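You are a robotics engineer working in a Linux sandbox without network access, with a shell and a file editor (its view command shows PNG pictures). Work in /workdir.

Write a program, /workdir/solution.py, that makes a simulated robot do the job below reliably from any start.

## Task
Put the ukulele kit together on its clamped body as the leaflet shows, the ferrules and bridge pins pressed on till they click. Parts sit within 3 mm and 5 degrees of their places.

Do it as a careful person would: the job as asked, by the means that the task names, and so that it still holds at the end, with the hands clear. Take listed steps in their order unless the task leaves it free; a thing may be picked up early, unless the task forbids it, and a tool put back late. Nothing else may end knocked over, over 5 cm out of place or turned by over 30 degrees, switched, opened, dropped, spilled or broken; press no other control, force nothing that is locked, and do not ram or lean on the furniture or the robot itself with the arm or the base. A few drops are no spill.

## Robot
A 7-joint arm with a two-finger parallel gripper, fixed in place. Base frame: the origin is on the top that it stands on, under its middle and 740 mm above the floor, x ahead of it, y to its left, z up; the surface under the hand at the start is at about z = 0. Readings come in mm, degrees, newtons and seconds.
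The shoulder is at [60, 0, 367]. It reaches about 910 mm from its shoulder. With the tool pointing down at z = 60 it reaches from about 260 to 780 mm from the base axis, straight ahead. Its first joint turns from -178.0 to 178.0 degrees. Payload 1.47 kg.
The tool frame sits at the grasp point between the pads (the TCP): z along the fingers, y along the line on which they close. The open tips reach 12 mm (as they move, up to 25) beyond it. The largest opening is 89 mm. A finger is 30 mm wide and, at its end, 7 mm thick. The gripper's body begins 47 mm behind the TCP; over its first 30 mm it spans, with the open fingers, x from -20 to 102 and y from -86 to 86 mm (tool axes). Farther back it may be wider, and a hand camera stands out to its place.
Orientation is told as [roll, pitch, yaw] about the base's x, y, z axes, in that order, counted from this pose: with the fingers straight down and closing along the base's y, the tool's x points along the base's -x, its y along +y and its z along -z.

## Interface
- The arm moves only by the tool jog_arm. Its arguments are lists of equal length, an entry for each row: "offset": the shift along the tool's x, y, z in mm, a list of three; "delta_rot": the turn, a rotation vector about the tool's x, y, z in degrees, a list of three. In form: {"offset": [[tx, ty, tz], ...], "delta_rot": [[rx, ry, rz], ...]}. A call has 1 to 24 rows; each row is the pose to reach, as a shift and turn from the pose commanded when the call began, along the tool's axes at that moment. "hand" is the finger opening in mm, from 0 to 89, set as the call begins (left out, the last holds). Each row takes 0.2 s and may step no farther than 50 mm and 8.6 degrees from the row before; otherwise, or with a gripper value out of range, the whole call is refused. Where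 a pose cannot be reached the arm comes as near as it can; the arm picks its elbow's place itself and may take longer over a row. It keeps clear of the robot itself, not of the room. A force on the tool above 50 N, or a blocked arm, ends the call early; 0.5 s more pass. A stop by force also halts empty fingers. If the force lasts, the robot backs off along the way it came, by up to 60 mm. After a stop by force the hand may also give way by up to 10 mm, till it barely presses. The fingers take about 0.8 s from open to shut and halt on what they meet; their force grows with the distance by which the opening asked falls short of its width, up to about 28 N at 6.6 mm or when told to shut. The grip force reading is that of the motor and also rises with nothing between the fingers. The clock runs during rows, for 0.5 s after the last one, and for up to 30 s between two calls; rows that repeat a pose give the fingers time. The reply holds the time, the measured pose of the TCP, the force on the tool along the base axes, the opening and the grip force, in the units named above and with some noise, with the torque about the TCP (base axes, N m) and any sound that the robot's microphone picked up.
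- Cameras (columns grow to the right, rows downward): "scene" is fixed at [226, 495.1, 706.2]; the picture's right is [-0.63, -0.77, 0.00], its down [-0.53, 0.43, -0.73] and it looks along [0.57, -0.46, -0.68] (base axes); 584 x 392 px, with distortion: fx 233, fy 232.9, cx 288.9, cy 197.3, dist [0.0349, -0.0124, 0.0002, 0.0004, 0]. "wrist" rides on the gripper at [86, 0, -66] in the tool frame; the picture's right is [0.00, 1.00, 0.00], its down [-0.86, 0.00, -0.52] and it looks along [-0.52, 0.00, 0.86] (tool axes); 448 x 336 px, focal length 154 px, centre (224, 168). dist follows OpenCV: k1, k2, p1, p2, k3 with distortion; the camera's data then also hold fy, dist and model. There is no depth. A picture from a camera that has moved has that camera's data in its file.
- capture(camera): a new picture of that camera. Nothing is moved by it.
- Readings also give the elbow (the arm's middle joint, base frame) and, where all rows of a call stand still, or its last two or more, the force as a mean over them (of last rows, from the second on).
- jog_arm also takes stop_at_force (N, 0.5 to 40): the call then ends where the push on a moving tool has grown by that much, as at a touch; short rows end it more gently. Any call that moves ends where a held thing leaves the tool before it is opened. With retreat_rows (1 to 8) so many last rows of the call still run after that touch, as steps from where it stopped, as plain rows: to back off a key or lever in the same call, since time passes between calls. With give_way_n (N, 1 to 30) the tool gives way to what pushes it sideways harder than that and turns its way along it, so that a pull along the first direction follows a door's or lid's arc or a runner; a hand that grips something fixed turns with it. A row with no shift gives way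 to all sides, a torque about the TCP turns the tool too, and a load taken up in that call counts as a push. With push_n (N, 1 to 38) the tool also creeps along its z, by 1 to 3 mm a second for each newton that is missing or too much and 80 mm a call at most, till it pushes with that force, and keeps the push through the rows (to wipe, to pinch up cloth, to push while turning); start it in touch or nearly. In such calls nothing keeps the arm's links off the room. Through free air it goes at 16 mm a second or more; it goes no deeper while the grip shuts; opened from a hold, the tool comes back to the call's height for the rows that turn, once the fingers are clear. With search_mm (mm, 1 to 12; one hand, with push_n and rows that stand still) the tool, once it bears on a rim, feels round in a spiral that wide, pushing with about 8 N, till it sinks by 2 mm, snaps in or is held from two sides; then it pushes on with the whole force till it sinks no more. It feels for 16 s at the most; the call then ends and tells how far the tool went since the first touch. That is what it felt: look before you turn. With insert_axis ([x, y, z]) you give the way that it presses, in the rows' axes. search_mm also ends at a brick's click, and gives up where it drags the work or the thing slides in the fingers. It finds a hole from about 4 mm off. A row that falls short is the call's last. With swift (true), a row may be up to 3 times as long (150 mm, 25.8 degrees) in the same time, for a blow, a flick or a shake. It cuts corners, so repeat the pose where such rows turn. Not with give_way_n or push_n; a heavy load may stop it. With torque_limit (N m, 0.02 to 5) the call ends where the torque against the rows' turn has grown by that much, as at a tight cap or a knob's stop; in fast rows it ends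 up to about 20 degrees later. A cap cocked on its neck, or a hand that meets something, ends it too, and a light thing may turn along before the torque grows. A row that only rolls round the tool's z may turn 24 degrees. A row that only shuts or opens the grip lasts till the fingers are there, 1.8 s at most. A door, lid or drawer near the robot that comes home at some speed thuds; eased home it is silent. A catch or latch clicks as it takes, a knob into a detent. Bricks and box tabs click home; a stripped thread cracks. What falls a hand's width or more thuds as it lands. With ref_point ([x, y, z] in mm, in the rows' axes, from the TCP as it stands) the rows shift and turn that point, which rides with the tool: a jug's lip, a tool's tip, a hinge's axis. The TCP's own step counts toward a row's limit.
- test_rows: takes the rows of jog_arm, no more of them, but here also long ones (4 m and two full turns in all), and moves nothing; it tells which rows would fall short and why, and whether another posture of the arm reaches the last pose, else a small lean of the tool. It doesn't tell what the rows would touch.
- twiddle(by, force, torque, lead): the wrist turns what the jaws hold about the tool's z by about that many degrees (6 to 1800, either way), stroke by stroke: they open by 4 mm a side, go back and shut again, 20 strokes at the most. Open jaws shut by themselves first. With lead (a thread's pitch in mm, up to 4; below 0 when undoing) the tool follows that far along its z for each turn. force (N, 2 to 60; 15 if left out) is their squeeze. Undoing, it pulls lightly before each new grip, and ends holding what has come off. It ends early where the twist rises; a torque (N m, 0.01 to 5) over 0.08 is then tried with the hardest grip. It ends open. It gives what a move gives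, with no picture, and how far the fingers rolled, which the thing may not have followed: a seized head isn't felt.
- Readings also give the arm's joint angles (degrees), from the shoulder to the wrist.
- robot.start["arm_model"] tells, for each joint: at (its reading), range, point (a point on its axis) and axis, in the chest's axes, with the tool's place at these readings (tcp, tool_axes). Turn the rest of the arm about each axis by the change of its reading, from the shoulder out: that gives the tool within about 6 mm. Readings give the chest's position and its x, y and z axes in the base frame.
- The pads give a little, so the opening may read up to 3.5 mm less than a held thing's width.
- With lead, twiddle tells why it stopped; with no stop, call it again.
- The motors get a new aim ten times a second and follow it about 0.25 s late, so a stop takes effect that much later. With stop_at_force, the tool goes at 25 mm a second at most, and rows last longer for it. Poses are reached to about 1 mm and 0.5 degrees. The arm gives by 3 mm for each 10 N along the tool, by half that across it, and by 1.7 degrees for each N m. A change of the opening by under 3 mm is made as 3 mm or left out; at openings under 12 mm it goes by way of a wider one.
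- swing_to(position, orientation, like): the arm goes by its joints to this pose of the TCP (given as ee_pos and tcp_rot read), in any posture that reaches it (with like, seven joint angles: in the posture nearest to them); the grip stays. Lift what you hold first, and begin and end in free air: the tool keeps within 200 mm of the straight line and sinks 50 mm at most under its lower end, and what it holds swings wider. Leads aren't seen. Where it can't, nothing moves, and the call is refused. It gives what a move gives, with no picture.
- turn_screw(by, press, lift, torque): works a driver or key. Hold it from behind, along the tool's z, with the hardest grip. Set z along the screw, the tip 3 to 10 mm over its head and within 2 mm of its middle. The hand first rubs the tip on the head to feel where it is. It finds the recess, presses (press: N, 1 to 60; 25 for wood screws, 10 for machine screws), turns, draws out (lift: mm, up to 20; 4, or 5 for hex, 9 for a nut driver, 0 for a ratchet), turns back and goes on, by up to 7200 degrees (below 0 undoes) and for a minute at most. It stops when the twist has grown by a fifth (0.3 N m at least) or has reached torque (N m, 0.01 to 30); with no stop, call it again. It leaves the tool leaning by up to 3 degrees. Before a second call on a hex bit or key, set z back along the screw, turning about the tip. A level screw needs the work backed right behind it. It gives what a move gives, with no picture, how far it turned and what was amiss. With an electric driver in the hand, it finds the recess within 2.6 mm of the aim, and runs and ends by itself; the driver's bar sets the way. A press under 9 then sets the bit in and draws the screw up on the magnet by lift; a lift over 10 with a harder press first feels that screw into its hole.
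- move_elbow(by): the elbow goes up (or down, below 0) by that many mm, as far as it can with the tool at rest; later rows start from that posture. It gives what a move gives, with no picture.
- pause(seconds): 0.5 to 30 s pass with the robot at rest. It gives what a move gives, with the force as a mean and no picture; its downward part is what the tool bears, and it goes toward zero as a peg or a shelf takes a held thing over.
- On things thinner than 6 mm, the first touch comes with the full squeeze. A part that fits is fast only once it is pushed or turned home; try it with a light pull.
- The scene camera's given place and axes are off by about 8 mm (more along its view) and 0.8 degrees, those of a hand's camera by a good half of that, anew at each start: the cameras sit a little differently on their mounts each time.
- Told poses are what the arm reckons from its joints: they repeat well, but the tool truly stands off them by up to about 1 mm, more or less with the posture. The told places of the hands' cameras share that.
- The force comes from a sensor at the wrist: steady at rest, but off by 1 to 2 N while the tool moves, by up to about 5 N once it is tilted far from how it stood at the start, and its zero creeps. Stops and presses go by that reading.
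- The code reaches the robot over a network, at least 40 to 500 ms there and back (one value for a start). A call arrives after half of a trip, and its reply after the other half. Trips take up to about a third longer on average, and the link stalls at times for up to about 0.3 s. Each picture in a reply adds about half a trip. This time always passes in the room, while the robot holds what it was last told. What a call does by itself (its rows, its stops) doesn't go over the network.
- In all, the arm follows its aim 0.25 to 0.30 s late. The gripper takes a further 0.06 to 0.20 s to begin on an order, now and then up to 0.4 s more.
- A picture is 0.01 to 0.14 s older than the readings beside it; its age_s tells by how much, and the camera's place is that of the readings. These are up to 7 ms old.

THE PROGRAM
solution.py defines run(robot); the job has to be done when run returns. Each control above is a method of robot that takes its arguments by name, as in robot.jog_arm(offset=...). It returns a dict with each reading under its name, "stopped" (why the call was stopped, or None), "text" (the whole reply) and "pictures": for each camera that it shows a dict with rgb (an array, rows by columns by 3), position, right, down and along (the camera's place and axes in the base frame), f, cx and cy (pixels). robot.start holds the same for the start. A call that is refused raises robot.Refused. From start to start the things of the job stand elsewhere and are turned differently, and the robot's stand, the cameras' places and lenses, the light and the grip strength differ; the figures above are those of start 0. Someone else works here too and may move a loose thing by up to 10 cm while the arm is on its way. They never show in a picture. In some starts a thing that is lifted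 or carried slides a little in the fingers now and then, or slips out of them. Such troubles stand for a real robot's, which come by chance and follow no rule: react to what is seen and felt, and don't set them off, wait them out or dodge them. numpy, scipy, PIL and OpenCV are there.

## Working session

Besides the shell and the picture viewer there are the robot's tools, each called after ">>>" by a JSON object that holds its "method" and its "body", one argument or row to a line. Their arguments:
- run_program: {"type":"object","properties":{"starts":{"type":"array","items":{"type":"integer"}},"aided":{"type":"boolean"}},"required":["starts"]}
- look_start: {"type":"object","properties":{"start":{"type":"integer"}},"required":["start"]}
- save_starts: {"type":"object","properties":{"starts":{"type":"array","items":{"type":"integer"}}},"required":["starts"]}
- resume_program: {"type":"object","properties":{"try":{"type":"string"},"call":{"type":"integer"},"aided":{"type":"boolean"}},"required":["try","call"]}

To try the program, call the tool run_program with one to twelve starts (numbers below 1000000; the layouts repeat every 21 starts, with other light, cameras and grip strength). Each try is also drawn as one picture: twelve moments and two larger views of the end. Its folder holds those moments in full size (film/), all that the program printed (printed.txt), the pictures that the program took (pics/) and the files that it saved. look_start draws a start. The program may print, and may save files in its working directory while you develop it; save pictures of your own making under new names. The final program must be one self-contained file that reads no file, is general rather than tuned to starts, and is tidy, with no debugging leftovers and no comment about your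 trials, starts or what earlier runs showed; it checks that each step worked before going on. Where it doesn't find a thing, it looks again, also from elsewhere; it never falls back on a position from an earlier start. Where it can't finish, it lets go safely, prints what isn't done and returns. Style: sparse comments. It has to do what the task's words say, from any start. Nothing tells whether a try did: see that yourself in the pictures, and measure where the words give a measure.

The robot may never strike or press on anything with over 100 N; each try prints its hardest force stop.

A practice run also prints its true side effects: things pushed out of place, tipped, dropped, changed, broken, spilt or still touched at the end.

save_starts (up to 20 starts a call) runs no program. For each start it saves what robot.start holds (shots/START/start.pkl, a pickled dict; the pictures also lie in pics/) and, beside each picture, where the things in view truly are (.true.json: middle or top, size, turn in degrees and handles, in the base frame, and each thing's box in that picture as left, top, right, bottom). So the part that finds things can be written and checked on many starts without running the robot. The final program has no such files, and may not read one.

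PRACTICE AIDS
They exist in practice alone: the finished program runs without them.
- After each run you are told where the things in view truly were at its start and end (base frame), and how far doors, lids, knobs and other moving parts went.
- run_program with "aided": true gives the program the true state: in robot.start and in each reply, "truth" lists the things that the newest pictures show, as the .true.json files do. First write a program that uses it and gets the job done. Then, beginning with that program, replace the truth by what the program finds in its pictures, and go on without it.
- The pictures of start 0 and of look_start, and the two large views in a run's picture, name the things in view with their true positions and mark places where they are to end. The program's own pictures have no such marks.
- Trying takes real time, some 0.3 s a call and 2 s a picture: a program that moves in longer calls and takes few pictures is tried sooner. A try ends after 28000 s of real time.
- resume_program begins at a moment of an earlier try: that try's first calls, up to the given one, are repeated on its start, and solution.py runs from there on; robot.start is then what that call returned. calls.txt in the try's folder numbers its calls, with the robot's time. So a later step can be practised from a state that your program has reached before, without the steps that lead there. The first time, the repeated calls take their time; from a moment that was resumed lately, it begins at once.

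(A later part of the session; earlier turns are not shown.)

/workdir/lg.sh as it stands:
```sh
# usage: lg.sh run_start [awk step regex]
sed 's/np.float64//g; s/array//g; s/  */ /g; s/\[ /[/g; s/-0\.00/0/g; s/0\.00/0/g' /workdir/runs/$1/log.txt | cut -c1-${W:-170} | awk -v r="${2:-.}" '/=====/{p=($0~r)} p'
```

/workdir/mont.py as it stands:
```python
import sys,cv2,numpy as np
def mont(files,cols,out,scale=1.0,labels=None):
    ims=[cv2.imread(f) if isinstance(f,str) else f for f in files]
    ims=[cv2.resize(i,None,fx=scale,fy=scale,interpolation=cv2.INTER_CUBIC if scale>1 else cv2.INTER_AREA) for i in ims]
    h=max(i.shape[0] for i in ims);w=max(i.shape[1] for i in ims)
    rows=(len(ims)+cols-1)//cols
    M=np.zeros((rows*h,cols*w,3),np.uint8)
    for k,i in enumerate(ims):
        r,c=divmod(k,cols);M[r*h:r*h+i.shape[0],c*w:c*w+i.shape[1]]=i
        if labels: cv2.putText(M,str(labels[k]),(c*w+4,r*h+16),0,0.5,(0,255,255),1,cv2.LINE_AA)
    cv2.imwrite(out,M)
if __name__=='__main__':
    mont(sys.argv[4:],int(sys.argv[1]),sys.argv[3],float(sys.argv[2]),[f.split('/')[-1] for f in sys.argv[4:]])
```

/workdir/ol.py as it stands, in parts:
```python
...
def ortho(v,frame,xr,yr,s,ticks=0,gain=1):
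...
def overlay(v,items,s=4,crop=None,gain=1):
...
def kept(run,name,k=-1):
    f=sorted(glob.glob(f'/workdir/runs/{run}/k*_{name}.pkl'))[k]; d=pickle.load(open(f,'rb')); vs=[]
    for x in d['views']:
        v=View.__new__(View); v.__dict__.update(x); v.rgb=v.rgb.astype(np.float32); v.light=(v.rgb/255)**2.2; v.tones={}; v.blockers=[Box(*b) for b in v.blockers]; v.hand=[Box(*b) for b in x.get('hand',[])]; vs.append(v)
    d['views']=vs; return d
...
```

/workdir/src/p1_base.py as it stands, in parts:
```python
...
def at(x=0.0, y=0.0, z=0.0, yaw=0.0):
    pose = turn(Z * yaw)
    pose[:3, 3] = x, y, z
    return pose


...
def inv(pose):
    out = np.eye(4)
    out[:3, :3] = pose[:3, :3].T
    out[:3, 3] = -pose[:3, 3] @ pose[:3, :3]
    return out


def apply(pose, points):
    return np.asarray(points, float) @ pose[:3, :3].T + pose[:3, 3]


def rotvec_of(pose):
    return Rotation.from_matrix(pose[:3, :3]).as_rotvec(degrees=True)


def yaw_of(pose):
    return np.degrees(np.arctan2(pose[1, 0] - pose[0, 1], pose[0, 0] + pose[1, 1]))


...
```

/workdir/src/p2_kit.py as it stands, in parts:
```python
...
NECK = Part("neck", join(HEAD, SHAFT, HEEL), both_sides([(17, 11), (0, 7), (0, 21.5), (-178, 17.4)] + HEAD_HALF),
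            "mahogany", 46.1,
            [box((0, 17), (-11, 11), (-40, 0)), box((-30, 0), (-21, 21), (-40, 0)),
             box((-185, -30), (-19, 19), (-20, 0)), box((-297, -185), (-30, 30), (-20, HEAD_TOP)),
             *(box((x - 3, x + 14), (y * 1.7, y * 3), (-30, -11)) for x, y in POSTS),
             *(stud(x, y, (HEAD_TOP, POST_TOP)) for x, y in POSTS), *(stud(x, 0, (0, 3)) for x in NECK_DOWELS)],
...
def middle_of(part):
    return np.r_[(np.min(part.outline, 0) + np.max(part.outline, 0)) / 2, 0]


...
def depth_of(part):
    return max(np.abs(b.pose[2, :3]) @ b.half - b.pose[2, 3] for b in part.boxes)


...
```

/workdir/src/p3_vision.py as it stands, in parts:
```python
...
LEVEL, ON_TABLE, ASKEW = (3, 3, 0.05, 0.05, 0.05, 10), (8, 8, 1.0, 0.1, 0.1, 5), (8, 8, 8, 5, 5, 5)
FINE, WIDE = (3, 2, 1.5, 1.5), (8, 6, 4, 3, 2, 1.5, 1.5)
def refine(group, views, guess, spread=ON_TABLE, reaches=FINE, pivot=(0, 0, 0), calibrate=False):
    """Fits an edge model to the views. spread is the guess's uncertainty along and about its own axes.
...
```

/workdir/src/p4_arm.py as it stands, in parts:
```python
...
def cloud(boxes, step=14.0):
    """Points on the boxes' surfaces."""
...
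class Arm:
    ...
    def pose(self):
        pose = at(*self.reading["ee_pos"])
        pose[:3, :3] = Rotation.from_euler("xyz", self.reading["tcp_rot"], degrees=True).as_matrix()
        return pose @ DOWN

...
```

```bash
cd /workdir; cat src/p4_arm.py
```

```text
# ---------------------------------------------------------------- moving

SHOULDER = np.array([60.0, 0.0, 367.0])
OWN_BOXES = [box((-140, 137), (-130, 221), (80, 100)), box((-100, 100), (-100, 100), (0, 80)),
             box((10, 110), (-50, 50), (100, 430)), box((-135, -65), (135, 205), (100, 1200))]
KEEP_OUT = grown(OWN_BOXES[:1], 3) + OWN_BOXES[1:]
WRIST_BOXES = [box((-34, 34), (-54, 54), (-160, -77)), box((-57, -34), (-20, 20), (-125, -88)),
               box((-15, 15), (-15, 15), (-27, 1), at(86.4, 0, -66.3) @ turn(Y * -31)),
               box((34, 85), (-6, 6), (-115, -80)), box((-42, 42), (-42, 42), (-280, -160))]


def cloud(boxes, step=14.0):
    """Points on the boxes' surfaces."""
    out = []
    for b in boxes:
        axes = [np.linspace(-1, 1, int(min(2 * h / step, 12)) + 2) for h in b.half]
        grid = np.stack(np.meshgrid(*axes), -1).reshape(-1, 3)
        out.append(apply(b.pose, grid[np.abs(grid).max(1) == 1] * b.half))
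    return np.concatenate(out)


@functools.cache
def hand_cloud(opening):
    palm, *fingers = hand_boxes(opening)
    return np.r_[cloud(fingers, 9), cloud([palm] + WRIST_BOXES, 30)]


def polar(pose, near=180.0):
    """Bearing, radius, height, yaw counted from the bearing, and lean of a tool pose."""
    dx, dy, _ = pose[:3, 3] - SHOULDER
    bearing, yaw = np.degrees(np.arctan2(dy, dx)), yaw_of(pose @ DOWN)
    lean = rotvec_of(at(yaw=-yaw) @ pose @ DOWN)
    return np.array([bearing, np.hypot(dx, dy), pose[2, 3], near + wrap(yaw - bearing - near), *lean[:2]])


def unpolar(p):
    return at(*SHOULDER[:2], 0, p[0]) @ at(p[1], 0, p[2], p[3]) @ turn([p[4], p[5], 0]) @ DOWN


def strain(pose):
    """0 for a comfortable tool pose, more towards the limits of the elbow-up arm, infinite beyond them."""
    x, y, z = pose[:3, 3] - 247 * pose[:3, 2] - SHOULDER
    radius = math.hypot(x, y)
    stretch = math.hypot(radius - 76, z)
    if stretch > 637 or radius < 168 or stretch < 140:
        return np.inf
    upper = math.atan2(z, radius - 76) + math.acos(min((298 ** 2 + stretch ** 2 - 351 ** 2) / (596 * stretch), 1))
    forearm = math.atan2(z - 298 * math.sin(upper), radius - 76 - 298 * math.cos(upper)) - math.radians(12.7)
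    # Seen along the tool, the elbow should lie towards the base, or else the wrist flips over.
    reach = 342 * math.cos(forearm) + 76
    bend = np.array([x * reach / radius, y * reach / radius, 342 * math.sin(forearm)]) @ pose[:3, :2]
    across = unit(np.array([-y, x, 0]) @ pose[:3, :2])
    outward = across[::-1] * (-1, 1)
    inward = bend @ outward
    roll = bend + max(40 - inward, 0) * outward
    last_joint = abs(math.degrees(math.atan2(roll[1], roll[0])))
    loads = [(stretch - 610) / 27, (205 - radius) / 37, (85 - inward) / 130]
    return np.inf if max(loads) > 1 else 3 * sum(max(load, 0) for load in loads) + 6 * ramp(last_joint, 135, 180) ** 1.5


def clearance(boxes, points, pose):
    world = apply(pose, points)
    middle = (world.min(0) + world.max(0)) / 2
    reach = np.linalg.norm(world - middle, axis=1).max() + 40
    near = [b for b in boxes if box_distance([b], middle[None])[0] < reach]
    return min(world[:, 2].min(), box_distance(near, world).min())


def straight(a, b, step=40.0):
    change = inv(a) @ b
    shift, rotvec = change[:3, 3], rotvec_of(change)
    count = int(max(np.linalg.norm(shift) / step, np.linalg.norm(rotvec) / 8)) + 1
    return [a @ twist(np.r_[shift, rotvec] * k / count) for k in range(1, count + 1)]


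def arcs(corners, step=42.0):
    """Rows along straight lines in polar space, which keep the last joint within its range."""
    rows = []
    for a, b in zip(corners, corners[1:]):
        d = b - a
        length = np.linalg.norm([np.radians(d[0]) * max(a[1], b[1]), d[1], d[2]])
        angle = max(abs(d[0] + d[3]) + np.hypot(d[4], d[5]), abs(d[0]))
        if length > 0.05 or angle > 0.05:
            count = int(max(length, angle * 5.25) / step) + 1
            rows += [unpolar(a + d * k / count) for k in range(1, count + 1)]
    return rows


class Arm:
    def __init__(self, robot):
        self.robot = robot
        self.reading = robot.start
        self.aim = self.pose
        self.correction = np.eye(4)
        self.mounts = [inv(self.pose) @ camera_pose(robot.start["pictures"]["wrist"])]
        self.clicks = 0
        self.grasp = None

    @property
    def pose(self):
        pose = at(*self.reading["ee_pos"])
        pose[:3, :3] = Rotation.from_euler("xyz", self.reading["tcp_rot"], degrees=True).as_matrix()
        return pose @ DOWN

    @property
    def width(self):
        return self.reading["width"]

    @property
    def force(self):
        return np.array(self.reading["contact_force"])

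    @property
    def told_mount(self):
        first = self.mounts[0]
        changes = [np.r_[m[:3, 3], rotvec_of(m)] for m in (inv(first) @ m for m in self.mounts)]
        return first @ twist(np.median(changes, axis=0))

    @property
    def mount(self):
        return self.told_mount @ self.correction

    def listen(self, reading):
        sounds = [line for line in reading.get("text", "").splitlines() if line.startswith("heard")]
        self.clicks += any("snap" in line or "click" in line for line in sounds)
        if sounds or reading.get("stopped") and "as was asked" not in reading["stopped"]: note("  !!", reading.get("time_s"), sounds, (reading.get("stopped") or "")[:70], reading.get("width"), reading.get("ee_pos"))  #DEV
        return reading

    def take(self, reading):
        self.reading = self.listen(reading)
        if reading["stopped"]:
            self.aim = self.pose
        if self.grasp and self.width < 0.6 * self.grasp:
            self.grasp = None
            raise Dropped("it slipped out of the fingers")

    def arrived(self):
        distance, angle = gap(self.aim, self.pose)
        return distance < 3 and angle < 1.5

    def rows_for(self, poses):
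        steps = [inv(self.aim) @ pose for pose in poses]
        return {"offset": [s[:3, 3].round(3).tolist() for s in steps],
                "delta_rot": [rotvec_of(s).round(4).tolist() for s in steps]}

    def send(self, poses, **options):
        try:
            reading = self.robot.jog_arm(**self.rows_for(poses), **options)
        except self.robot.Refused as refusal:
            raise Trouble(f"a move was refused: {refusal}")
        self.aim = poses[-1]
        self.take(reading)

    def jog(self, poses, **options):
        """Runs through the poses; False if the arm was stopped or fell short."""
        while poses:
            count = 20 if any(gap(self.aim, p)[1] > 160 for p in poses[:24]) else 24
            self.send(poses[:count], **options)
            poses = poses[count:]
            if self.reading["stopped"]:
                return False
            if not self.arrived():
                self.wait()
            if not self.arrived():
                note("  !! short", gap(self.aim, self.pose), self.reading["joint angles"], self.force)  #DEV
                # Out of reach the robot forgets its aim; held back by something, it keeps it.
                if np.linalg.norm(self.force) < 7:
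                    self.aim = self.pose
                return False
        return True

    def line(self, goal, step=40.0, **options):
        return self.jog(straight(self.aim, goal, step), **options)

    def shift(self, offset, step=40.0, **options):
        return self.line(at(*offset) @ self.aim, step, **options)

    def nudge(self, goal, step, **options):
        """Moves so that the measured pose, rather than the commanded one, comes to the goal."""
        return self.line(goal @ inv(self.pose) @ self.aim, step, **options)

    def touch(self, depth, force=3.0):
        """Goes down until the hand meets something; False if it does not."""
        self.shift((0, 0, -depth), 0.8, stop_at_force=force)
        return bool(self.reading["stopped"])

    def push(self, force, free):
        """Presses straight down with that force, or until a click, lets off again and tells how far it went.

        The arm yields outwards under load, so the aim leads inwards and follows what side force remains.
        """
        start, clicks, trim = self.pose, self.clicks, np.zeros(3)
        inward = unit((SHOULDER - start[:3, 3]) * (1, 1, 0))
        first, sunk = self.aim, 0.0
        for _ in range(45):
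            felt, travel = self.force - free, start[2, 3] - self.pose[2, 3]
            if felt[2] > force or self.clicks > clicks or travel > 12 or self.reading["stopped"] and sunk:
                break
            sunk += np.clip(0.3 * (force + 1 - felt[2]), 0.6, 1.2 if felt[2] < 14 else 2)
            trim += np.clip(0.2 * felt * (1, 1, 0), -0.6, 0.6)
            lead = 0.53 * max(sunk - travel - 0.5, 0) * (felt[2] > 1.5)
            self.send([at(*(trim + lead * inward - sunk * Z)) @ first] * 3)
            note("    push", sunk, start[2, 3] - self.pose[2, 3], (self.pose - start)[:2, 3], self.force - free, self.width)  #DEV
        travel = start[2, 3] - self.pose[2, 3]
        self.line(at(z=0.3) @ self.pose, 3)
        return travel

    def force_along(self, poses):
        """Runs through the poses against a resistance, with the aim leading by as much as the arm yields."""
        for pose in poses:
            for _ in range(3):
                self.send([at(*np.clip((self.aim - self.pose)[:3, 3], -7, 7)) @ pose] * 2)
                note("     ", (self.pose - pose)[:3, 3], self.force, self.width)  #DEV
                if np.linalg.norm((self.pose - pose)[:3, 3]) < 1.1:
                    break

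    def wait(self, seconds=0.5):
        self.take(self.robot.pause(seconds=seconds))

    def fingers(self, opening):
        self.jog([self.aim] * 3, hand=float(opening))
        for _ in range(5):
            before = self.width
            self.wait()
            if abs(self.width - before) < 0.15:
                break

    def here(self):
        return polar(self.aim, 180 - self.reading["joint angles"][6] / 2)

    def verdict(self, poses):
        try:
            return self.listen(self.robot.test_rows(**self.rows_for(poses)))["text"]
        except self.robot.Refused:
            return "every row is in reach"

    def can_follow(self, corners):
        poses = []
        for a, b in zip(corners, corners[1:]):
            count = int(max(abs(b[0] - a[0]) / 30, abs(b[0] + b[3] - a[0] - a[3]) / 60)) + 1
            poses += [unpolar(a + (b - a) * k / count) for k in range(1, count + 1)]
        return "every row is in reach" in self.verdict(poses[:24])

    def can_reach(self, poses, opening):
        """Whether some posture keeps the arm clear of the robot itself at each of the poses."""
        if min(box_distance(OWN_BOXES, apply(pose, hand_cloud(opening))).min() for pose in poses) > 40:
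            return True
        if abs(self.width - opening) > 2:
            self.fingers(opening)
        return not any("no clear posture" in self.verdict([pose]) for pose in poses)

    def route(self, goal, boxes, points):
        """The lowest clear way to the goal, as polar corners."""
        a, b = self.here(), polar(goal)
        ends = [(pose, clearance(boxes, points, pose)) for pose in (self.aim, goal)]
        lowest = min((points @ pose[2, :3]).min() for pose in (self.aim, goal))
        far = np.linalg.norm(self.aim[:2, 3] - goal[:2, 3]) > 110
        base = max(a[2], b[2], 85 - lowest if far else 0)
        best, least = (-np.inf, None), min(2, *(room - 5 for _, room in ends))

        def wanted(pose):
            """The room to keep: little straight above a tight end, and more away from it."""
            return min(15, *(room + 0.3 * (np.hypot(*(pose - end)[:2, 3]) + gap(pose, end)[1]) for end, room in ends))

        slants = (0, 20, 45, 90) if min(a[1], b[1]) < 280 else (0,)
        for rise, detour, slant in itertools.product((0, 25, 60, 110, 170), (None, (230, 660), (330, 330)), slants):
            high = [np.r_[p[0], p[1] + slant * (p[1] < 280), base + rise, p[3:]] for p in (a, b)]
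            if detour:
                high[1:1] = [np.r_[p[0], np.clip(p[1], *detour), p[2:4], 0, 0] for p in high]
            corners, margin = [a, *high, b], 0
            strained = sum(strain(pose) == np.inf for pose in arcs(corners)[2:-2])
            for pose in arcs(corners, 60) + arcs(corners, 18):
                room = clearance(boxes, points, pose)
                margin = min(margin, room - wanted(pose))
                if room < least or margin - 3 * strained <= best[0]:
                    break
            else:
                if margin > -1 and not strained:
                    return corners
                best = margin - 3 * strained, corners
        if best[1] is None:
            raise Unreachable("there is no clear way")
        return best[1]

    def travel(self, goal, boxes, points):
        shortfalls = 0
        for _ in range(7):
            rows = arcs(self.route(goal, boxes, points))
            start = polar(self.aim)[0]
            near = [*itertools.takewhile(lambda row: abs(polar(row)[0] - start) < 75, rows)]
            whole = len(near) == len(rows)
            arrived = self.jog(near + [goal] * 3 * whole)
            if self.reading["stopped"]:
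                raise Trouble("the hand met something on its way")
            if abs(self.reading["joint angles"][2]) > 35:
                self.straighten(boxes, points)
            elif not arrived:
                shortfalls += 1
            if whole and gap(self.pose, goal)[0] < 3 + shortfalls:
                return
            if shortfalls == 3:
                break
            if shortfalls == 2 or abs(self.reading["joint angles"][2]) > 55:
                self.unwind()
        raise Unreachable("the arm could not get there")

    def straighten(self, boxes, points):
        """Swings the elbow upright again, which drifts aside as the arm goes round."""
        start, joints = self.aim, self.reading["joint angles"]
        rise = next((z for z in (0, 20, 40, 70, 100) if clearance(boxes, points, at(z=z - 25) @ start) > 10), 100)
        if max(abs(joints[2]), abs(joints[4])) > 80:
            rise = max(rise, 400 - start[2, 3])
        self.shift((0, 0, rise))
        joints, (bearing, _, _, roll, _, _) = self.reading["joint angles"], self.here()
        like = [bearing, joints[1] * np.cos(np.radians(joints[2])), 0, joints[3], 0, joints[5], 180 - roll]
        if not self.swing(self.pose, like):
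            self.take(self.robot.move_elbow(by=400))
        note("  straighten", rise, np.round(joints), np.round(self.reading["joint angles"]))  #DEV
        self.aim = self.pose
        self.jog(straight(self.aim, start) + [start] * 2)

    def unwind(self):
        """Rises clear of everything and swings into an easy posture."""
        bearing, radius, height, *_ = self.here()
        self.shift((0, 0, max(200 - height, 0)))
        self.line(unpolar([bearing, np.clip(radius, 330, 520), max(height, 360), *self.here()[3:]]))
        if self.pose[2, 3] > 280:
            self.swing(unpolar([bearing, 400, 380, 180, 0, 0]), [bearing, -15, 0, 124, 0, 71, 0])
        note("  unwind", self.reading["joint angles"], self.pose[:3, 3])  #DEV

    def swing(self, pose, like):
        """Goes to the pose by the joints, into the posture nearest to the given one; False if it cannot."""
        angles = Rotation.from_matrix((pose @ DOWN)[:3, :3]).as_euler("xyz", degrees=True)
        try:
            self.take(self.robot.swing_to(position=pose[:3, 3].tolist(), orientation=angles.tolist(),
                                          like=[float(angle) for angle in like]))
        except self.robot.Refused:
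            return False
        self.aim = self.pose
        return True

    def settle(self, goal, point=(0, 0, 0), within=0.25, hop=8.0):
        """Lands on the goal from above. The joints stick, so each correction needs a run-up."""
        aim = goal
        for _ in range(6):
            if not self.jog(straight(self.aim, at(z=hop) @ aim) + straight(at(z=hop) @ aim, aim, 4) + [aim] * 2):
                return False
            miss = apply(goal, point) - apply(self.pose, point)
            spin = wrap(yaw_of(goal @ DOWN) - yaw_of(self.pose @ DOWN))
            if np.hypot(*miss[:2]) <= within and abs(miss[2]) < 0.7 and abs(spin) < 0.35:
                break
            centre = apply(aim, point)
            aim = at(*(centre + 0.8 * miss), spin * (abs(spin) > 0.25)) @ at(*-centre) @ aim
        return True

    def look(self):
        view = View(self.listen(self.robot.capture(camera="wrist"))["pictures"]["wrist"], self.correction)
        self.mounts.append(inv(self.pose) @ view.told)
        view.tool = view.told @ inv(self.told_mount)
        view.hand = view.blockers = moved(view.tool, grown(hand_boxes(self.width), 0.8))
        return view
```

```bash
cd /workdir; W=170 sh lg.sh 029_start79 '= neck' | tail -n +120 | head -60; ls runs/029_start79 | tail -12; cat src/p5_job.py
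```

```text
in hand 0.42 146 [0.89 0.39 0.18 -0.33 0.33 -0.48]
down [-0.94 0.13 24.14 0.20 0.12 0.23] [-1.30 0.30 1.90]
in hand 0.38 146 [0.62 0.62 0.04 0.09 0.12 1.39]
TROUBLE the neck would not go in
put down [-13.00 496.00 53.00 73.00 0 -48.00] [496.79 -189.99 35.16]
spot neck ((1.34), ([498.19, -190.20, 61.46]), -119, 6)
spot neck ((1.17), ([497.36, -192.39, 36.35]), -119, 0)
spot neck ((1.39), ([501.12, -185.99, 35.99]), -119, 0)
choose 1.14 (-105, 0, 12, 0, 38.7, 0, 0, None) 0 [-11.00 500 48.00 72.00 0 0] [-31.00 544.00 78.00 31.00 0 0] 
source 0.45 0.4 620 [0.41 -0.23 -0.93 0 0 -0.01] [500.72 -186.24 35.06]
TROUBLE the neck is not where it was
spot neck ((1.48), ([498.14, -190.50, 33.67]), -119, 0)
choose 1.14 (-105, 0, 12, 0, 38.7, 0, 0, None) 0 [-11.00 498.00 46.00 73.00 0 0] [-31.00 544.00 78.00 31.00 0 0] 
source 0.69 0.47 624 [-2.69 0.64 0.81 0 0 0.20] [500 -188.45 34.48]
TROUBLE the neck is not where it was
spot neck ((1.51), ([498.27, -190.45, 33.24]), -119, 0)
choose 1.14 (-105, 0, 12, 0, 38.7, 0, 0, None) 0 [-11.00 499.00 46.00 73.00 0 0] [-31.00 544.00 78.00 31.00 0 0] 
source 0.66 0.47 624 [-2.50 0.31 1.04 0 0 0.27] [499.74 -188.41 34.29]
TROUBLE the neck is not where it was
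spot neck ((1.49), ([498.12, -190.42, 33.04]), -119, 0)
choose 1.14 (-105, 0, 12, 0, 38.7, 0, 0, None) 0 [-11.00 498.00 45.00 73.00 0 0] [-31.00 544.00 78.00 31.00 0 0] 
source 0.66 0.48 624 [-2.50 0.62 1.17 0 0 0.20] [499.87 -188.52 34.21]
TROUBLE the neck is not where it was
k059_neck_hand.pkl
k060_neck_hand.pkl
k061_largeneck.pkl
k062_largeneck.pkl
k063_neck_src.pkl
k064_neck_src.pkl
k065_neck_src.pkl
k066_neck_src.pkl
log.txt
pics
printed.txt
solution.py


# ---------------------------------------------------------------- the bench

# Behind the jig stand the leaflet, leaning back, a mug and the wall.
BACKDROP = [box((-440, 178), (0, 200), (-20, 300), at(0, 175, -66) @ turn(X * -27)),
            box((370, 520), (280, 430), (-66, 34)), box((-1000, 1000), (430, 600), (-66, 1200))]
SURVEY_SPOTS = [(270, 40), (-120, -50), (-400, -30), (80, -170), (-280, -210), (-560, -90), (420, -120), (0, 130)]


class Bench:
    """Knows where things are, and looks for them."""

    def __init__(self, robot):
        self.robot = robot
        self.arm = Arm(robot)
        self.where = {}
        self.stock = {}
        self.trail = defaultdict(list)
        self.hunches = defaultdict(list)
        self.blanks = []
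        self.fixtures = KEEP_OUT
        self.load = []

    @property
    def body(self):
        return self.pose_of("body")

    def thing(self, name):
        """The part as it lies, and its pose."""
        if name in self.stock:
            part, slot = self.stock[name]
            return part, self.pose_of(HOLDER.name) @ slot
        return self.where[name]

    def pose_of(self, name):
        return self.thing(name)[1]

    def forget(self, name, place):
        self.where.pop(name, None)
        self.stock.pop(name, None)
        self.trail[name].append(place)

    def known(self, without=None):
        return [name for name in [*self.where, *(self.stock if HOLDER.name in self.where else ())] if name != without]

    def boxes_of(self, name):
        part, pose = self.thing(name)
        return moved(pose, part.boxes)

    def centre_of(self, name):
        part, pose = self.thing(name)
        return apply(pose, middle_of(part))

    def solids(self, without=None):
        return [b for name in self.known(without) for b in self.boxes_of(name)]

    def obstacles(self, without=None):
        return self.solids(without) + self.fixtures

    def points(self):
        hand = hand_cloud(self.arm.width)
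        return np.r_[hand, cloud(self.load)] if self.load else hand

    def travel(self, goal):
        self.arm.travel(goal, self.obstacles(), self.points())

    def lookalikes(self, name):
        return [b for other in self.known(name) if self.thing(other)[0].name in FALLEN for b in self.boxes_of(other)]

    def screened(self, views, name, margin=0.0):
        """The views, told what may hide the named thing."""
        halos = grown(self.lookalikes(name), margin) if margin else []
        for view in views:
            load = moved(view.tool, grown(self.load, 2)) if view.hand else []
            view.blockers = view.hand + load + self.solids(name) + halos + OWN_BOXES
        return views

    def visit(self, options, room=10.0):
        """Goes to the cheapest of the (cost, tool pose) options that is clear and within reach."""
        here, boxes, points = self.arm.here(), self.obstacles(), self.points()
        ranked = sorted(((cost + strain(pose) + abs(polar(pose)[3] - here[3]) / 200, k)
                         for k, (cost, pose) in enumerate(options)))
        clear = (options[k][1] for cost, k in ranked if cost < np.inf and clearance(boxes, points, options[k][1]) > room)
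        poses = []
        for pose in itertools.islice(clear, 12):
            poses.append(pose)
            if self.try_travel(pose):
                return True
        if poses:
            self.arm.unwind()
        return any(self.try_travel(pose) for pose in poses)

    def try_travel(self, goal):
        try:
            if self.arm.can_follow(self.arm.route(goal, self.obstacles(), self.points())):
                self.travel(goal)
                return True
        except Unreachable:
            note("  unreachable", polar(goal).round())  #DEV
        return False

    def overlook(self, target, distance, earlier=(), pitch=12):
        """A picture of the target from about that far, and from another side than the earlier ones."""
        options, mount = [], self.arm.mount
        screens = OWN_BOXES + (moved(self.body, BODY.boxes) if "body" in self.where else [])
        around = target + 6 * Z + np.pad(disc(distance / 8, 6), ((0, 0), (0, 1)))
        for yaw, lean in itertools.product(range(0, 360, 20), (25, 12, 0, -15, -30)):
            tool = at(yaw=yaw) @ turn(Y * lean) @ DOWN
            tool[:3, 3] = target - apply(tool @ mount, distance * unit(np.array([0, -0.25, 1])))
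            eye = apply(tool, mount[:3, 3])
            alike = sum(np.exp(-np.sum((eye - view.pose[:3, 3]) ** 2) / (0.6 * distance) ** 2) for view in earlier)
            options.append((abs(lean - pitch) / 15 + 6 * hidden_by(screens, eye, around).mean() + 4 * alike, tool))
        return [self.arm.look()] if self.visit(options, min(25, distance / 12)) else []

    def look_round(self, target, distance, count):
        views = []
        for _ in range(count):
            views += self.overlook(target, distance, views)
        return views

    def find_body(self):
        views = [View(self.robot.start["pictures"]["scene"])]
        for spot in ((330, 0), (300, -350), (300, 350), None):
            for _, pose in candidates(BODY, views, at(350, 0, BODY.lies_at), (500, 850), cell=3, count=3, margin=12):
                fit = refine(BODY.edges, views, pose, (10, 10, 5, 0.5, 0.5, 5))
                if fit.share > 0.7 and fit.count > 100:
                    self.note_body(at(*fit.pose[:2, 3], BODY.lies_at, yaw_of(fit.pose)))
                    return
            if spot:
                views = (self.overlook(np.array([*spot, 0.0]), 480)
                         or [View(self.robot.capture(camera="scene")["pictures"]["scene"])])
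        raise Trouble("the ukulele's body was not found")

    def note_body(self, pose):
        self.where["body"] = BODY, pose
        self.fixtures = KEEP_OUT + moved(pose, JIG + BACKDROP)

    def calibrate(self):
        """Measures how the hand camera sits on its mount, from views of the body all round."""
        middle = polar(self.body @ at(40, 0, 125) @ DOWN)
        middle[1] = np.clip(middle[1], 250, 620)
        rolls = [(50, 0), (115, 25), (180, 0), (180, -25), (245, 25), (310, 0)]
        views = []
        for roll, pitch in rolls[::1 if self.arm.here()[3] < 180 else -1]:
            options = [(k, at(z=rise) @ unpolar([*middle[:3], roll + aside, 0, pitch * share]))
                       for k, (share, rise, aside) in enumerate(itertools.product((1, 0.5), (0, 40), (0, -20, 20)))]
            if self.visit(options, 15):
                views.append(self.arm.look())
        if len(views) < 3:
            raise Trouble("the body could not be seen from enough sides")
        rough = self.body
        for view in self.screened(views, "body"):
            _, guess = candidates(BODY, [view], self.body, (200, 140), count=1)[0]
            fit = refine(BODY.edges, [view], guess, (8, 8, 5, 0.5, 0.5, 3), WIDE)
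            if fit.share > 0.7:
                rough = at(*fit.pose[:2, 3], BODY.lies_at, yaw_of(fit.pose))
                break
        fit = refine(BODY.edges, views, rough, (8, 8, 0.6, 0.15, 0.15, 3), (12, 10) + WIDE, calibrate=True)
        if fit.share < 0.7:
            raise Trouble("the hand camera could not be calibrated")
        self.note_body(levelled(fit.pose))
        self.arm.correction = fit.correction
        note("calibrated", fit.share, delta(np.eye(4), fit.correction), fit.pose[:3, 3], yaw_of(fit.pose))  #DEV

    def spot(self, part, views, centre, half, heights):
        """Looks for a large part in that region of the views. Notes where it is, or a hunch if in doubt."""
        middle, best = middle_of(part), (0, None)
        for height in heights:
            frame = at(*centre[:2], height, yaw_of(self.body))
            for score, pose in candidates(part, self.screened(views, part.name), frame, half):
                seeing = [v for v in views if v.sees(apply(pose, part.edges["point"])).mean() > 0.4]
                seeing = sorted(seeing, key=lambda v: -np.linalg.norm(v.pose[:3, 3] - pose[:3, 3]))
                if score < 0.25 or not seeing:
                    continue
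                for flip, slide in itertools.product((0, 180), (0, -4, 4) if part is FRETBOARD else (0,)):
                    guess = pose @ at(*middle, flip) @ at(*(slide * X - middle))
                    fit = measure(part, seeing if len(heights) > 1 else seeing[-1:], guess, (5, 4) + FINE, middle)
                    if fit.share > 0.6 and score + fit.share > best[0]:
                        spin = carving_angle(seeing[-1], fit.pose) if part is ROSETTE else 0
                        best = score + fit.share, fit.pose @ at(yaw=spin)
            if best[0] > 1.55:
                break
        note("spot", part.name, best[0] and (round(best[0], 2), best[1][:3, 3], round(yaw_of(best[1])), round(tilt_of(best[1]))))  #DEV
        if best[0] > 1.3:
            self.where[part.name] = part, best[1]
        elif best[0]:
            self.hunches[part.name].append(best)
        return best[0] > 1.3

    def follow_hunch(self, part):
        """Takes a closer look at the latest hunch, unless it has had one."""
        places = [apply(pose, middle_of(part)) for _, pose in self.hunches[part.name]]
        fresh = len(distinct(places, 60)) > len(distinct(places[:-1], 60))
        return fresh and self.look_near(part, places[-1], part.lies_at)

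    def survey(self, parts):
        """Looks over the table, from more places while something is missing."""
        views, centre = [], apply(self.body, (-80, 0, 0))
        for count, (x, y) in enumerate(SURVEY_SPOTS):
            views += self.overlook(apply(self.body, (x, y, -65)), 360)
            if count >= 2:
                parts = [part for part in parts if not self.spot(part, views, centre, (640, 400), [part.lies_at])
                         and not self.follow_hunch(part)]
                if not parts:
                    return True
        return False

    def look_near(self, part, centre, height):
        """Looks for a large part round the centre: at that height first, and then on anything."""
        distance = 230 + length_of(part) / 5
        heights = [height] + [level + depth_of(part) for level in (0, 13, 65.7)]
        views = self.overlook(centre, distance)
        if views and self.spot(part, views, centre, (140, 140), [height]) and tilt_of(self.pose_of(part.name)) < 1:
            return True
        for further in (0, 90):
            views += self.overlook(centre, distance + further, views)
            keep("large" + part.name, views, centre=centre)  #DEV
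            if views and self.spot(part, views, centre, (140 + further,) * 2, heights):
                return True
        return False

    def find_large(self, part):
        """Looks for the part where it was last, and then all over."""
        name, height = part.name, part.lies_at
        self.hunches[name] = []
        if name in self.where:
            self.trail[name].append(self.centre_of(name))
            height = self.pose_of(name)[2, 3]
        if self.trail[name] and self.look_near(part, self.trail[name][-1], height):
            return
        if self.survey([part]) and self.look_near(part, self.centre_of(name), part.lies_at):
            return
        hunches = [(merit - 0.15 * self.blanks_at(apply(pose, middle_of(part)), 40), pose)
                   for merit, pose in self.hunches[name]]
        merit, pose = max(hunches, key=lambda hunch: hunch[0], default=(0, None))
        if merit < 0.9:
            raise Missing(f"the {name} was not found")
        self.where[name] = part, pose

    def blanks_at(self, place, within):
        return sum(np.linalg.norm(place - blank) < within for blank in self.blanks)

    def sightings(self, name, part, views, centre, half):
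        """Free places where something small of the part's tone lies, the clearest and nearest first."""
        boxes, found, levels = self.obstacles(name), [], [0]
        for top in sorted(b.pose[2, 3] + b.half[2] for b in boxes if min(b.half[:2]) > 14):
            if levels[-1] + 2.5 < top < 78:
                levels.append(top)
        self.screened(views, name, 2)
        for level, height in itertools.product(levels, (4, 14) if part is PIN else (4,)):
            score = specks(part.tone, views, at(*centre[:2], level + height), (half, half)) - (height > 4) * 0.05
            rows, columns = np.nonzero((score > 0.1) & (score == cv2.dilate(score, np.ones((7, 7)))))
            places = np.c_[centre[0] - half + 2 * columns, centre[1] - half + 2 * rows, level + 4 + 0 * rows]
            borne = box_distance(boxes, places - 5 * Z) < 1 if level else True
            possible = borne & (box_distance(boxes + grown(self.lookalikes(name), 1.5), places) > 1.2)
            merit = score[rows, columns] - np.linalg.norm(places[:, :2] - centre[:2], axis=1) / 2000
            found += zip(merit[possible], places[possible])
        return distinct([place for _, place in sorted(found, key=lambda f: -f[0])], 6)

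    def ways_to_lie(self, part, views, place):
        """Yields (lie, rough pose) for each way that the small part can lie at the place."""
        for slot in IN_HOLDER[part.name] if HOLDER.name in self.where else ():
            pose = self.pose_of(HOLDER.name) @ slot
            if np.hypot(*(pose[:2, 3] - place[:2])) < 6 + length_of(part) / 2:
                yield part, pose
        for lie in [part] + [lies[part.name] for lies in (FALLEN, UPSIDE_DOWN) if part.name in lies]:
            middle, frame = lie.boxes[0].pose[:3, 3] * (1, 1, 0), at(*place[:2], place[2] - 4 + depth_of(lie))
            if length_of(part) > 30:
                lower = at(z=-depth_of(lie) / 2)
                start = inv(lower) @ candidates(lie, views, lower @ frame, (40, 40), 1, 1, 5)[0][1]
                yield from ((lie, start @ at(*middle, yaw) @ at(*-middle)) for yaw in (0, -6, 6))
            else:
                yield from ((lie, frame @ at(yaw=yaw) @ at(*-middle)) for yaw in range(0, lie.symmetry, 20))

    def make_out(self, name, part, views, place):
        """Fits the small part at the place: (merit, (lie, pose)) of the best way for it to lie."""
        best, others = (0, None), self.lookalikes(name)
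        for _ in range(2):
            start = place
            for lie, guess in self.ways_to_lie(part, views, start):
                middle = lie.boxes[0].pose[:3, 3]
                fit = refine(lie.edges, views, guess, LEVEL, (4,) + FINE, middle * (1, 1, 0))
                centre = apply(fit.pose, middle)
                contrasts = np.array([view.contrast(lie.edges, fit.pose, lie.tone) for view in views])
                if (contrasts > 0.18).sum() > 1 and box_distance(others, centre[None])[0] > 2:
                    merit = (fit.share + fit.close + np.nanmean(contrasts)) / 3 - 0.04 * self.blanks_at(centre, 12)
                    if DEV.get("verbose"): note("      ", lie is part, lie is UPSIDE_DOWN.get(part.name), round(yaw_of(fit.pose)), round(merit, 2), round(fit.share, 2), round(fit.close, 2), contrasts)  #DEV
                    if merit > best[0]:
                        best, place = (merit, (lie, levelled(fit.pose))), np.r_[centre[:2], place[2]]
            if not 0.4 < best[0] < 0.72 or np.linalg.norm(place - start) < 1.5:
                break
        note("make out", place, best[0], best[1] and (best[1][0] is part, best[1][0] is UPSIDE_DOWN.get(part.name), best[1][1][:3, 3], round(yaw_of(best[1][1]))), truth_near(place)); keep("small" + part.name, views, place=start, truth=truth_near(place))  #DEV
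        return best

    def places_for(self, name, part):
        """Yields lists of places where the stray part may be: along its trail first, and then all over."""
        trail = distinct([place * (1, 1, 0) for place in self.trail[name][::-1]], 120)[:2]
        spots = sorted((apply(self.body, (x, y, -65)) for x, y in SURVEY_SPOTS), key=lambda s: np.linalg.norm(s - trail[0]))
        if self.trail[name][-1][2] < 21:
            yield [trail[0] + 4 * Z]
        for centre, distance in [*itertools.product(trail, (220, 300)), *itertools.product(spots, (300,))]:
            if DEV.get("short") and not any(centre is t for t in trail): break  #DEV
            views = self.look_round(centre, distance, 2)
            places = self.sightings(name, part, views, centre, 0.8 * distance) if views else []
            note("sightings", centre, np.array(places[:5]).round().tolist()); keep("wide" + name, views, centre=centre, boxes=[tuple(b) for b in self.obstacles(name)])  #DEV
            yield places[:5]

    def find_small(self, name, part):
        if name in self.where:
            self.forget(name, self.centre_of(name))
        tried, best = [], (0.53, None)
        for count, places in enumerate(self.places_for(name, part)):
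            for place in places:
                if best[0] < 0.68 and all(np.linalg.norm(place - other) > 14 for other in tried):
                    tried.append(place)
                    views = self.look_round(place, 140, 3)
                    for near in self.sightings(name, part, views, place, 24)[:3] if views else ():
                        if best[0] < 0.68:
                            best = max(best, self.make_out(name, part, views, near), key=lambda option: option[0])
            if best[0] > 0.68 - 0.05 * count and best[1]:
                break
        if best[1] is None:
            raise Missing(f"the {name} was not found")
        self.where[name] = best[1]
```

```bash
cd /workdir; cat src/p1_base.py | sed -n 1,175p | grep -n "def \|^[A-Z_]* =" ; cat > t2.py <<'E'
from ol import *
d=kept('029_start79','neck_src',-1)
vs=d['views']; g=d['source']
f=refine(NECK.edges,vs,g,ASKEW,(4,3)+(4,)+FINE,np.array([-105,0,0]))
print(f.share,f.count,f.pose[:3,3],rotvec_of(inv(at(yaw=yaw_of(f.pose)))@f.pose), apply(f.pose,middle_of(NECK)), depth_of(NECK))
print(apply(f.pose,cloud(NECK.boxes))[:,2].min())
cv2.imwrite('v/a.png',np.hstack([overlay(v,[(NECK.edges,f.pose)],s=2) for v in vs]))
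E
python3 t2.py
```

```text
43:def at(x=0.0, y=0.0, z=0.0, yaw=0.0):
49:def turn(rotvec):
55:def twist(six):
59:def inv(pose):
66:def apply(pose, points):
70:def rotvec_of(pose):
74:def yaw_of(pose):
78:def tilt_of(pose):
82:def levelled(pose):
86:def level_about(pose, point):
90:def gap(a, b):
96:def wrap(angle):
100:def unit(v):
104:def distinct(points, apart):
113:def ramp(value, low, high):
120:def box(x, y, z, pose=np.eye(4)):
125:def moved(pose, boxes):
129:def grown(boxes, margin):
133:def box_distance(boxes, points):
142:def hidden_by(boxes, eye, points):
155:DOWN = turn(Y * 180)
158:def tip_depth(opening):
163:def hand_boxes(opening):
0.8814102564102564 624 [ 500.06 -188.12   41.22] [ 0.32 -3.16 -0.  ] [566.68 -65.52  33.53] 40.0
-3.6951810277474806
```

```bash
cd /workdir; W=150 sh lg.sh 029_start97 '= bridge' | grep -v '^ push\|^ *\[' | head -150
```

```text
===== bridge 1212.8
spot bridge ((1.41), ([171.64, -10.42, 8.91]), -21, 0)
choose 19.42 (0, 36, 8, 270, 29.5, 0, 0.0, None) 0 [16.00 134.00 28.00 54.00 0 52.00] True slant
 straighten 341.75 [-13.00 -36.00 55.00 131.00 -5.00 113.00 136.00] [36.00 -18.00 16.00 130 -13.00 117.00 159.00]
source 0.97 0.55 356 [1.00 -0.11 0.38 0 0 0.10] [172.54 -10.87 9.29]
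at [-0.46 -0.46 0.44 -0.02 -0.20 -0.14] [-0.60 2.30 1.30]
closed 28.8 27.9 [-0.40 2.10 2.10]
 !! 1268.9 ['heard: thud'] stopped in row 16: the held thing left the tool; the commanded pose is 0.0 [339.3, 25.0, 172.4]
TROUBLE it slipped out of the fingers
 straighten 0 [65.00 -45.00 -39.00 153.00 -39.00 74.00 130] [15.00 -35.00 5.00 156.00 -10 61.00 105.00]
spot bridge 0
spot bridge 0
spot bridge 0
 straighten 0 [-24.00 40 -57.00 72.00 40 82.00 -71.00] [-57.00 29.00 -4.00 74.00 8.00 73.00 -55.00]
 straighten 0 [15.00 -65.00 -36.00 166.00 -21.00 77.00 -96.00] [-14.00 -55.00 -9.00 167.00 3.00 73.00 -120]
spot bridge ((1.45), ([341.73, 131.50, 8.95]), 170, 0)
spot bridge ((1.47), ([342.60, 131.38, 8.59]), 170, 0)
choose 5.01 (0, 0, 7.5, 0, 84, 0, 3, None) 0 [25.00 312.00 15.00 326.00 0 0] [-67.00 554.00 81.00 157.00 0 0] 
source 0.76 0.9 348 [-0.37 -0.41 0.21 0 0 -0.07] [343.03 131.73 8.80]
at [-0.30 -0.18 -0.25 -0.20 -0.10 -0.09] [-0.90 0.80 0.10]
closed 83.2 27.3 [-1.20 0.70 0.10]
 unwind [22.9, -15.0, 1.5, 123.8, 0.6, 71.2, -0.7] [423.80 167.20 379.90]
in hand 0.67 140 [0.16 -0.01 -0.21 0.14 0.48 0.41]
 !! short ((3.50707244495184), (0.10634303685259504)) [-37.7, 40.4, -31.9, 106.2, 30.8, 42.6, 2.4] [-0.80 1.20 0]
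in hand 0.68 140 [0 0.01 0.05 0.19 0.08 0.01]
socket 0.97 372 [0.07 0.08 0.11] [-0.31 -0.24 -0.08 -0.05 0.03 -0.04]
settled (0, 0) [-0.69 -0.47 -0.46 0.17 -0.19 -0.17]
down [-0.22 -0.12 2.44 -0.23 0.10 0.34] [0.30 -0.50 -0.10]
down [0.30 0.80 0.24 -0.03 -0.09 -0.07] [-0.20 -0.60 0.80]
press 6 0.0 -0.16
in place bridge 0.72 133 [-0.22 -0.63 0.15 -0.01 0 -0.11] 0
===== bridge pin 1 1434.0
choose 0.01 (0, 0, 7, 90, 8.3, -8, 0, None) 240 [-81.00 670 41.00 240 0 0] [-66.00 565.00 102.00 246.00 0 0] 
source 1.0 0.79 230 [0.22 0.93 -0.08 0 0 -0.07] [237.22 -673.37 12.87]
item 0.77 56 0.78 [0 0.08 0 0 0 0]
at [-0.08 0.61 -0.13 -0.10 0.10 -0.08] [-0.50 0.90 0.20]
closed 8.3 28.1 [-0.50 0.80 0.20]
in hand 1.0 25 [0.01 -0.11 0 0 -0.19 0]
in hand 1.0 25 [0 0.07 0 -0.02 -0.16 0.01]
socket 0.76 271 [0.07 0.21 0.27] [0.14 0.39 0.44 -0.01 0 -0.05]
gauge -0.21 [-0.70 0.70 0.70]
settled (0, 0) [-0.10 -0.21 0.30 -0.04 0.09 0.09]
down [0.42 0.39 4.10 -0.04 -0.21 -0.11] [0.10 -0.20 0.10]
down [0.32 0.39 0.50 -0.04 -0.21 -0.11] [0.10 -0.70 0.50]
press 30 0.0 -0.93
press 38 0.0 -1.4
TROUBLE the bridge pin 1 did not click
in place bridge pin 1 0.91 55 [0.64 0.09 0.17 0 0 0] 0
press 30 0.0 -0.64
press 38 0.0 -1.19
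TROUBLE the bridge pin 1 did not click
in place bridge pin 1 0.89 54 [0.68 -0.20 0.16 0 0 0] 0
choose 0.01 (0, 0, 7, 270, 8.3, 8, 0, None) 120 [-65.00 577.00 102.00 185.00 0 0] True 
source 0.91 0.77 54 [0.28 -0.54 0 0 0 15.20] [301.23 -515.56 84.17]
at [-0.33 0.23 0.47 0 -0.10 -0.02] [-0.60 0.60 -0.30]
closed 8.3 27.5 [-0.60 0.50 -0.20]
put down [-40 444.00 35.00 131.00 0 0] [398.06 -280.12 17.69]
make out [397.81 -280.24 4.00] 0.64 (True, False, ([397.81, -280.24, 18.50]), 11) []
sightings [398.06 -280.12 0] [[396.0, -282.0, 4.0], [300.0, -316.0, 75.0], [468.0, -266.0, 35.0], [300.0, -346.0, 75.0], [468.0, -432.0, 30.0]]
make out [278.49 -307.09 74.57] 0.32 (False, True, ([278.49, -307.09, 89.07]), -1) []
make out [277.00 -341.00 74.57] 0.33 (False, False, ([280.51, -343.81, 78.72]), -39) []
make out [293.27 -332.10 74.57] 0.32 (False, False, ([289.83, -335.00, 78.71]), -140) []
make out [469.83 -454.95 34.52] 0.37 (False, False, ([468.58, -450.63, 38.67]), 106) []
make out [469.91 -444.01 34.52] 0.42 (False, False, ([470.02, -439.51, 38.66]), 89) []
make out [493.32 -457.09 78.67] 0.22 (False, False, ([495.00, -461.26, 82.82]), -68) []
choose 0.0 (0, 0, 7, 90, 8.3, -8, 0, None) 285 [-41.00 436.00 37.00 247.00 0 0] [-66.00 565.00 102.00 246.00 0 0] 
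source 0.78 0.55 78 [-0.15 0.13 0 0 0 -4.91] [397.87 -280.05 18.50]
at [0.27 0.62 0.10 -0.10 -0.20 0.11] [-0.80 1.50 -0.20]
closed 8.3 28.1 [-1.00 1.50 0.10]
in hand 1.0 25 [0.09 -0.16 0 0.06 -0.08 -0.05]
in hand 0.96 25 [-0.10 0.06 0 0 -0.16 0]
socket 0.74 272 [0.07 0.20 0.27] [0.26 0.88 0.25 0.01 0.01 0.05]
gauge -0.28 [-0.30 0.80 0.20]
settled (0, 0) [0.06 0.27 -0.11 -0.14 0.17 0.18]
down [-0.34 -0.02 3.29 -0.14 0.17 0.18] [0.60 -0.10 0.10]
down [0.03 0.20 0.74 0.26 -0.13 -0.32] [-0.10 -0.10 0.10]
press 30 0.0 -0.56
press 38 0.0 -0.78
TROUBLE the bridge pin 1 did not click
in place bridge pin 1 0.96 54 [0.57 0.23 0.14 0 0 0] 0
press 30 0.0 -0.59
press 38 0.0 -1.0
TROUBLE the bridge pin 1 did not click
in place bridge pin 1 0.89 55 [0.55 0.06 0.20 0 0 0] 0
choose 0.01 (0, 0, 7, 270, 8.3, 8, 0, None) 120 [-65.00 577.00 102.00 185.00 0 0] True 
source 0.98 0.76 56 [0.61 -0.59 0 0 0 -0.74] [301.53 -515.43 84.17]
at [-0.26 0.16 -0.22 0 -0.20 -0.02] [-1.00 0.60 -0.10]
closed 8.3 28.1 [-0.80 0.80 -0.20]
put down [-40 444.00 36.00 131.00 0 0] [398.31 -280.24 17.58]
make out [398.07 -280.49 4.00] 0.62 (True, False, ([398.07, -280.49, 18.50]), 5) []
sightings [398.31 -280.24 0] [[396.0, -282.0, 4.0], [300.0, -346.0, 75.0], [468.0, -266.0, 35.0], [468.0, -428.0, 30.0], [268.0, -296.0, 75.0]]
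 straighten 40 [-64.00 18.00 32.00 136.00 67.00 8.00 80] [-83.00 23.00 51.00 140 42.00 1.00 100]
make out [480.82 -272.16 62.52] 0.35 (False, False, ([480.84, -276.66, 66.67]), -90) []
make out [470.43 -444.71 34.52] 0.39 (False, False, ([469.00, -448.98, 38.66]), -109) []
make out [492.31 -450.24 78.67] 0 None []
 straighten 0 [-104.00 4.00 36.00 154.00 25.00 24.00 -110] [-93.00 4.00 26.00 154.00 26.00 25.00 -112.00]
 straighten 0 [-79.00 11.00 36.00 139.00 -41.00 55.00 -31.00] [-26.00 9.00 -17.00 140 -32.00 50 -38.00]
make out [266.31 -320.24 74.57] 0 None []
sightings [398.31 -280.24 0] [[396.0, -280.0, 4.0], [350.0, -420.0, 35.0], [190.0, -334.0, 13.0], [230.0, -344.0, 70.0], [184.0, -334.0, 4.0]]
make out [355.28 -422.45 34.52] 0.36 (False, True, ([355.28, -422.45, 49.02]), -7) []
choose 0.01 (0, 0, 7, 270, 8.3, 8, 0, None) 285 [-41.00 435.00 37.00 61.00 0 0] [-66.00 565.00 102.00 66.00 0 0] 
 unwind [-66.8, -14.9, -0.4, 123.6, 0.0, 71.3, 0.1] [214.80 -369.10 380.20]
source 0.82 0.97 77 [0.22 0.03 0 0 0 2.80] [398.16 -280.69 18.50]
at [0.32 0.13 0.80 -0.20 -0.30 -0.05] [-0.60 0.90 -0.50]
closed 8.3 28.0 [-0.20 0.80 -0.50]
in hand 0.72 25 [-0.10 -0.03 0 0.03 -0.14 -0.04]
 !! 2192.4 [] stopped in row 6: the held thing left the tool; the commanded pose is 0.0 [291.4, -515.0, 122.4]
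TROUBLE it slipped out of the fingers
```

```bash
cd /workdir; ls runs/029_start97 | grep -i bridge | head -30; cat > t2.py <<'E'
from ol import *
d=kept('029_start97','bridge_src',1)
v=d['views'][0]; a=ortho(v,d['source'],(-30,30),(-50,50),6,gain=1.6)
v=d['views'][-1]; b=ortho(v,d['source'],(-30,30),(-50,50),6,gain=1.6)
d=kept('029_start97','bridge_src',0)
v=d['views'][-1]; c=ortho(v,d['source'],(-30,30),(-50,50),6,gain=1.6)
d=kept('029_start97','bridgepin1_done',0)
v=d['views'][-1]; e=ortho(v,d['seat']@at(-7,-21,-9.5),(-30,30),(-50,50),6,gain=1.6)
cv2.imwrite('v/a.png',np.hstack([c,a,b,e]))
E
python3 t2.py
```

```text
k061_bridge_src.pkl
k062_largebridge.pkl
k063_largebridge.pkl
k064_bridge_src.pkl
k065_bridge_hand.pkl
k066_bridge_hand.pkl
k067_bridge_sock.pkl
k068_bridge_done.pkl
k069_bridgepin1_src.pkl
k070_bridgepin_hand.pkl
k071_bridgepin_hand.pkl
k072_bridgepin1_sock.pkl
k073_bridgepin1_done.pkl
k074_bridgepin1_done.pkl
k075_bridgepin1_src.pkl
k076_smallbridgepin.pkl
k077_widebridgepin1.pkl
k078_smallbridgepin.pkl
k079_smallbridgepin.pkl
k080_smallbridgepin.pkl
k081_smallbridgepin.pkl
k082_smallbridgepin.pkl
k083_smallbridgepin.pkl
k084_bridgepin1_src.pkl
k085_bridgepin_hand.pkl
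k086_bridgepin_hand.pkl
k087_bridgepin1_sock.pkl
k088_bridgepin1_done.pkl
k089_bridgepin1_done.pkl
k090_bridgepin1_src.pkl
```

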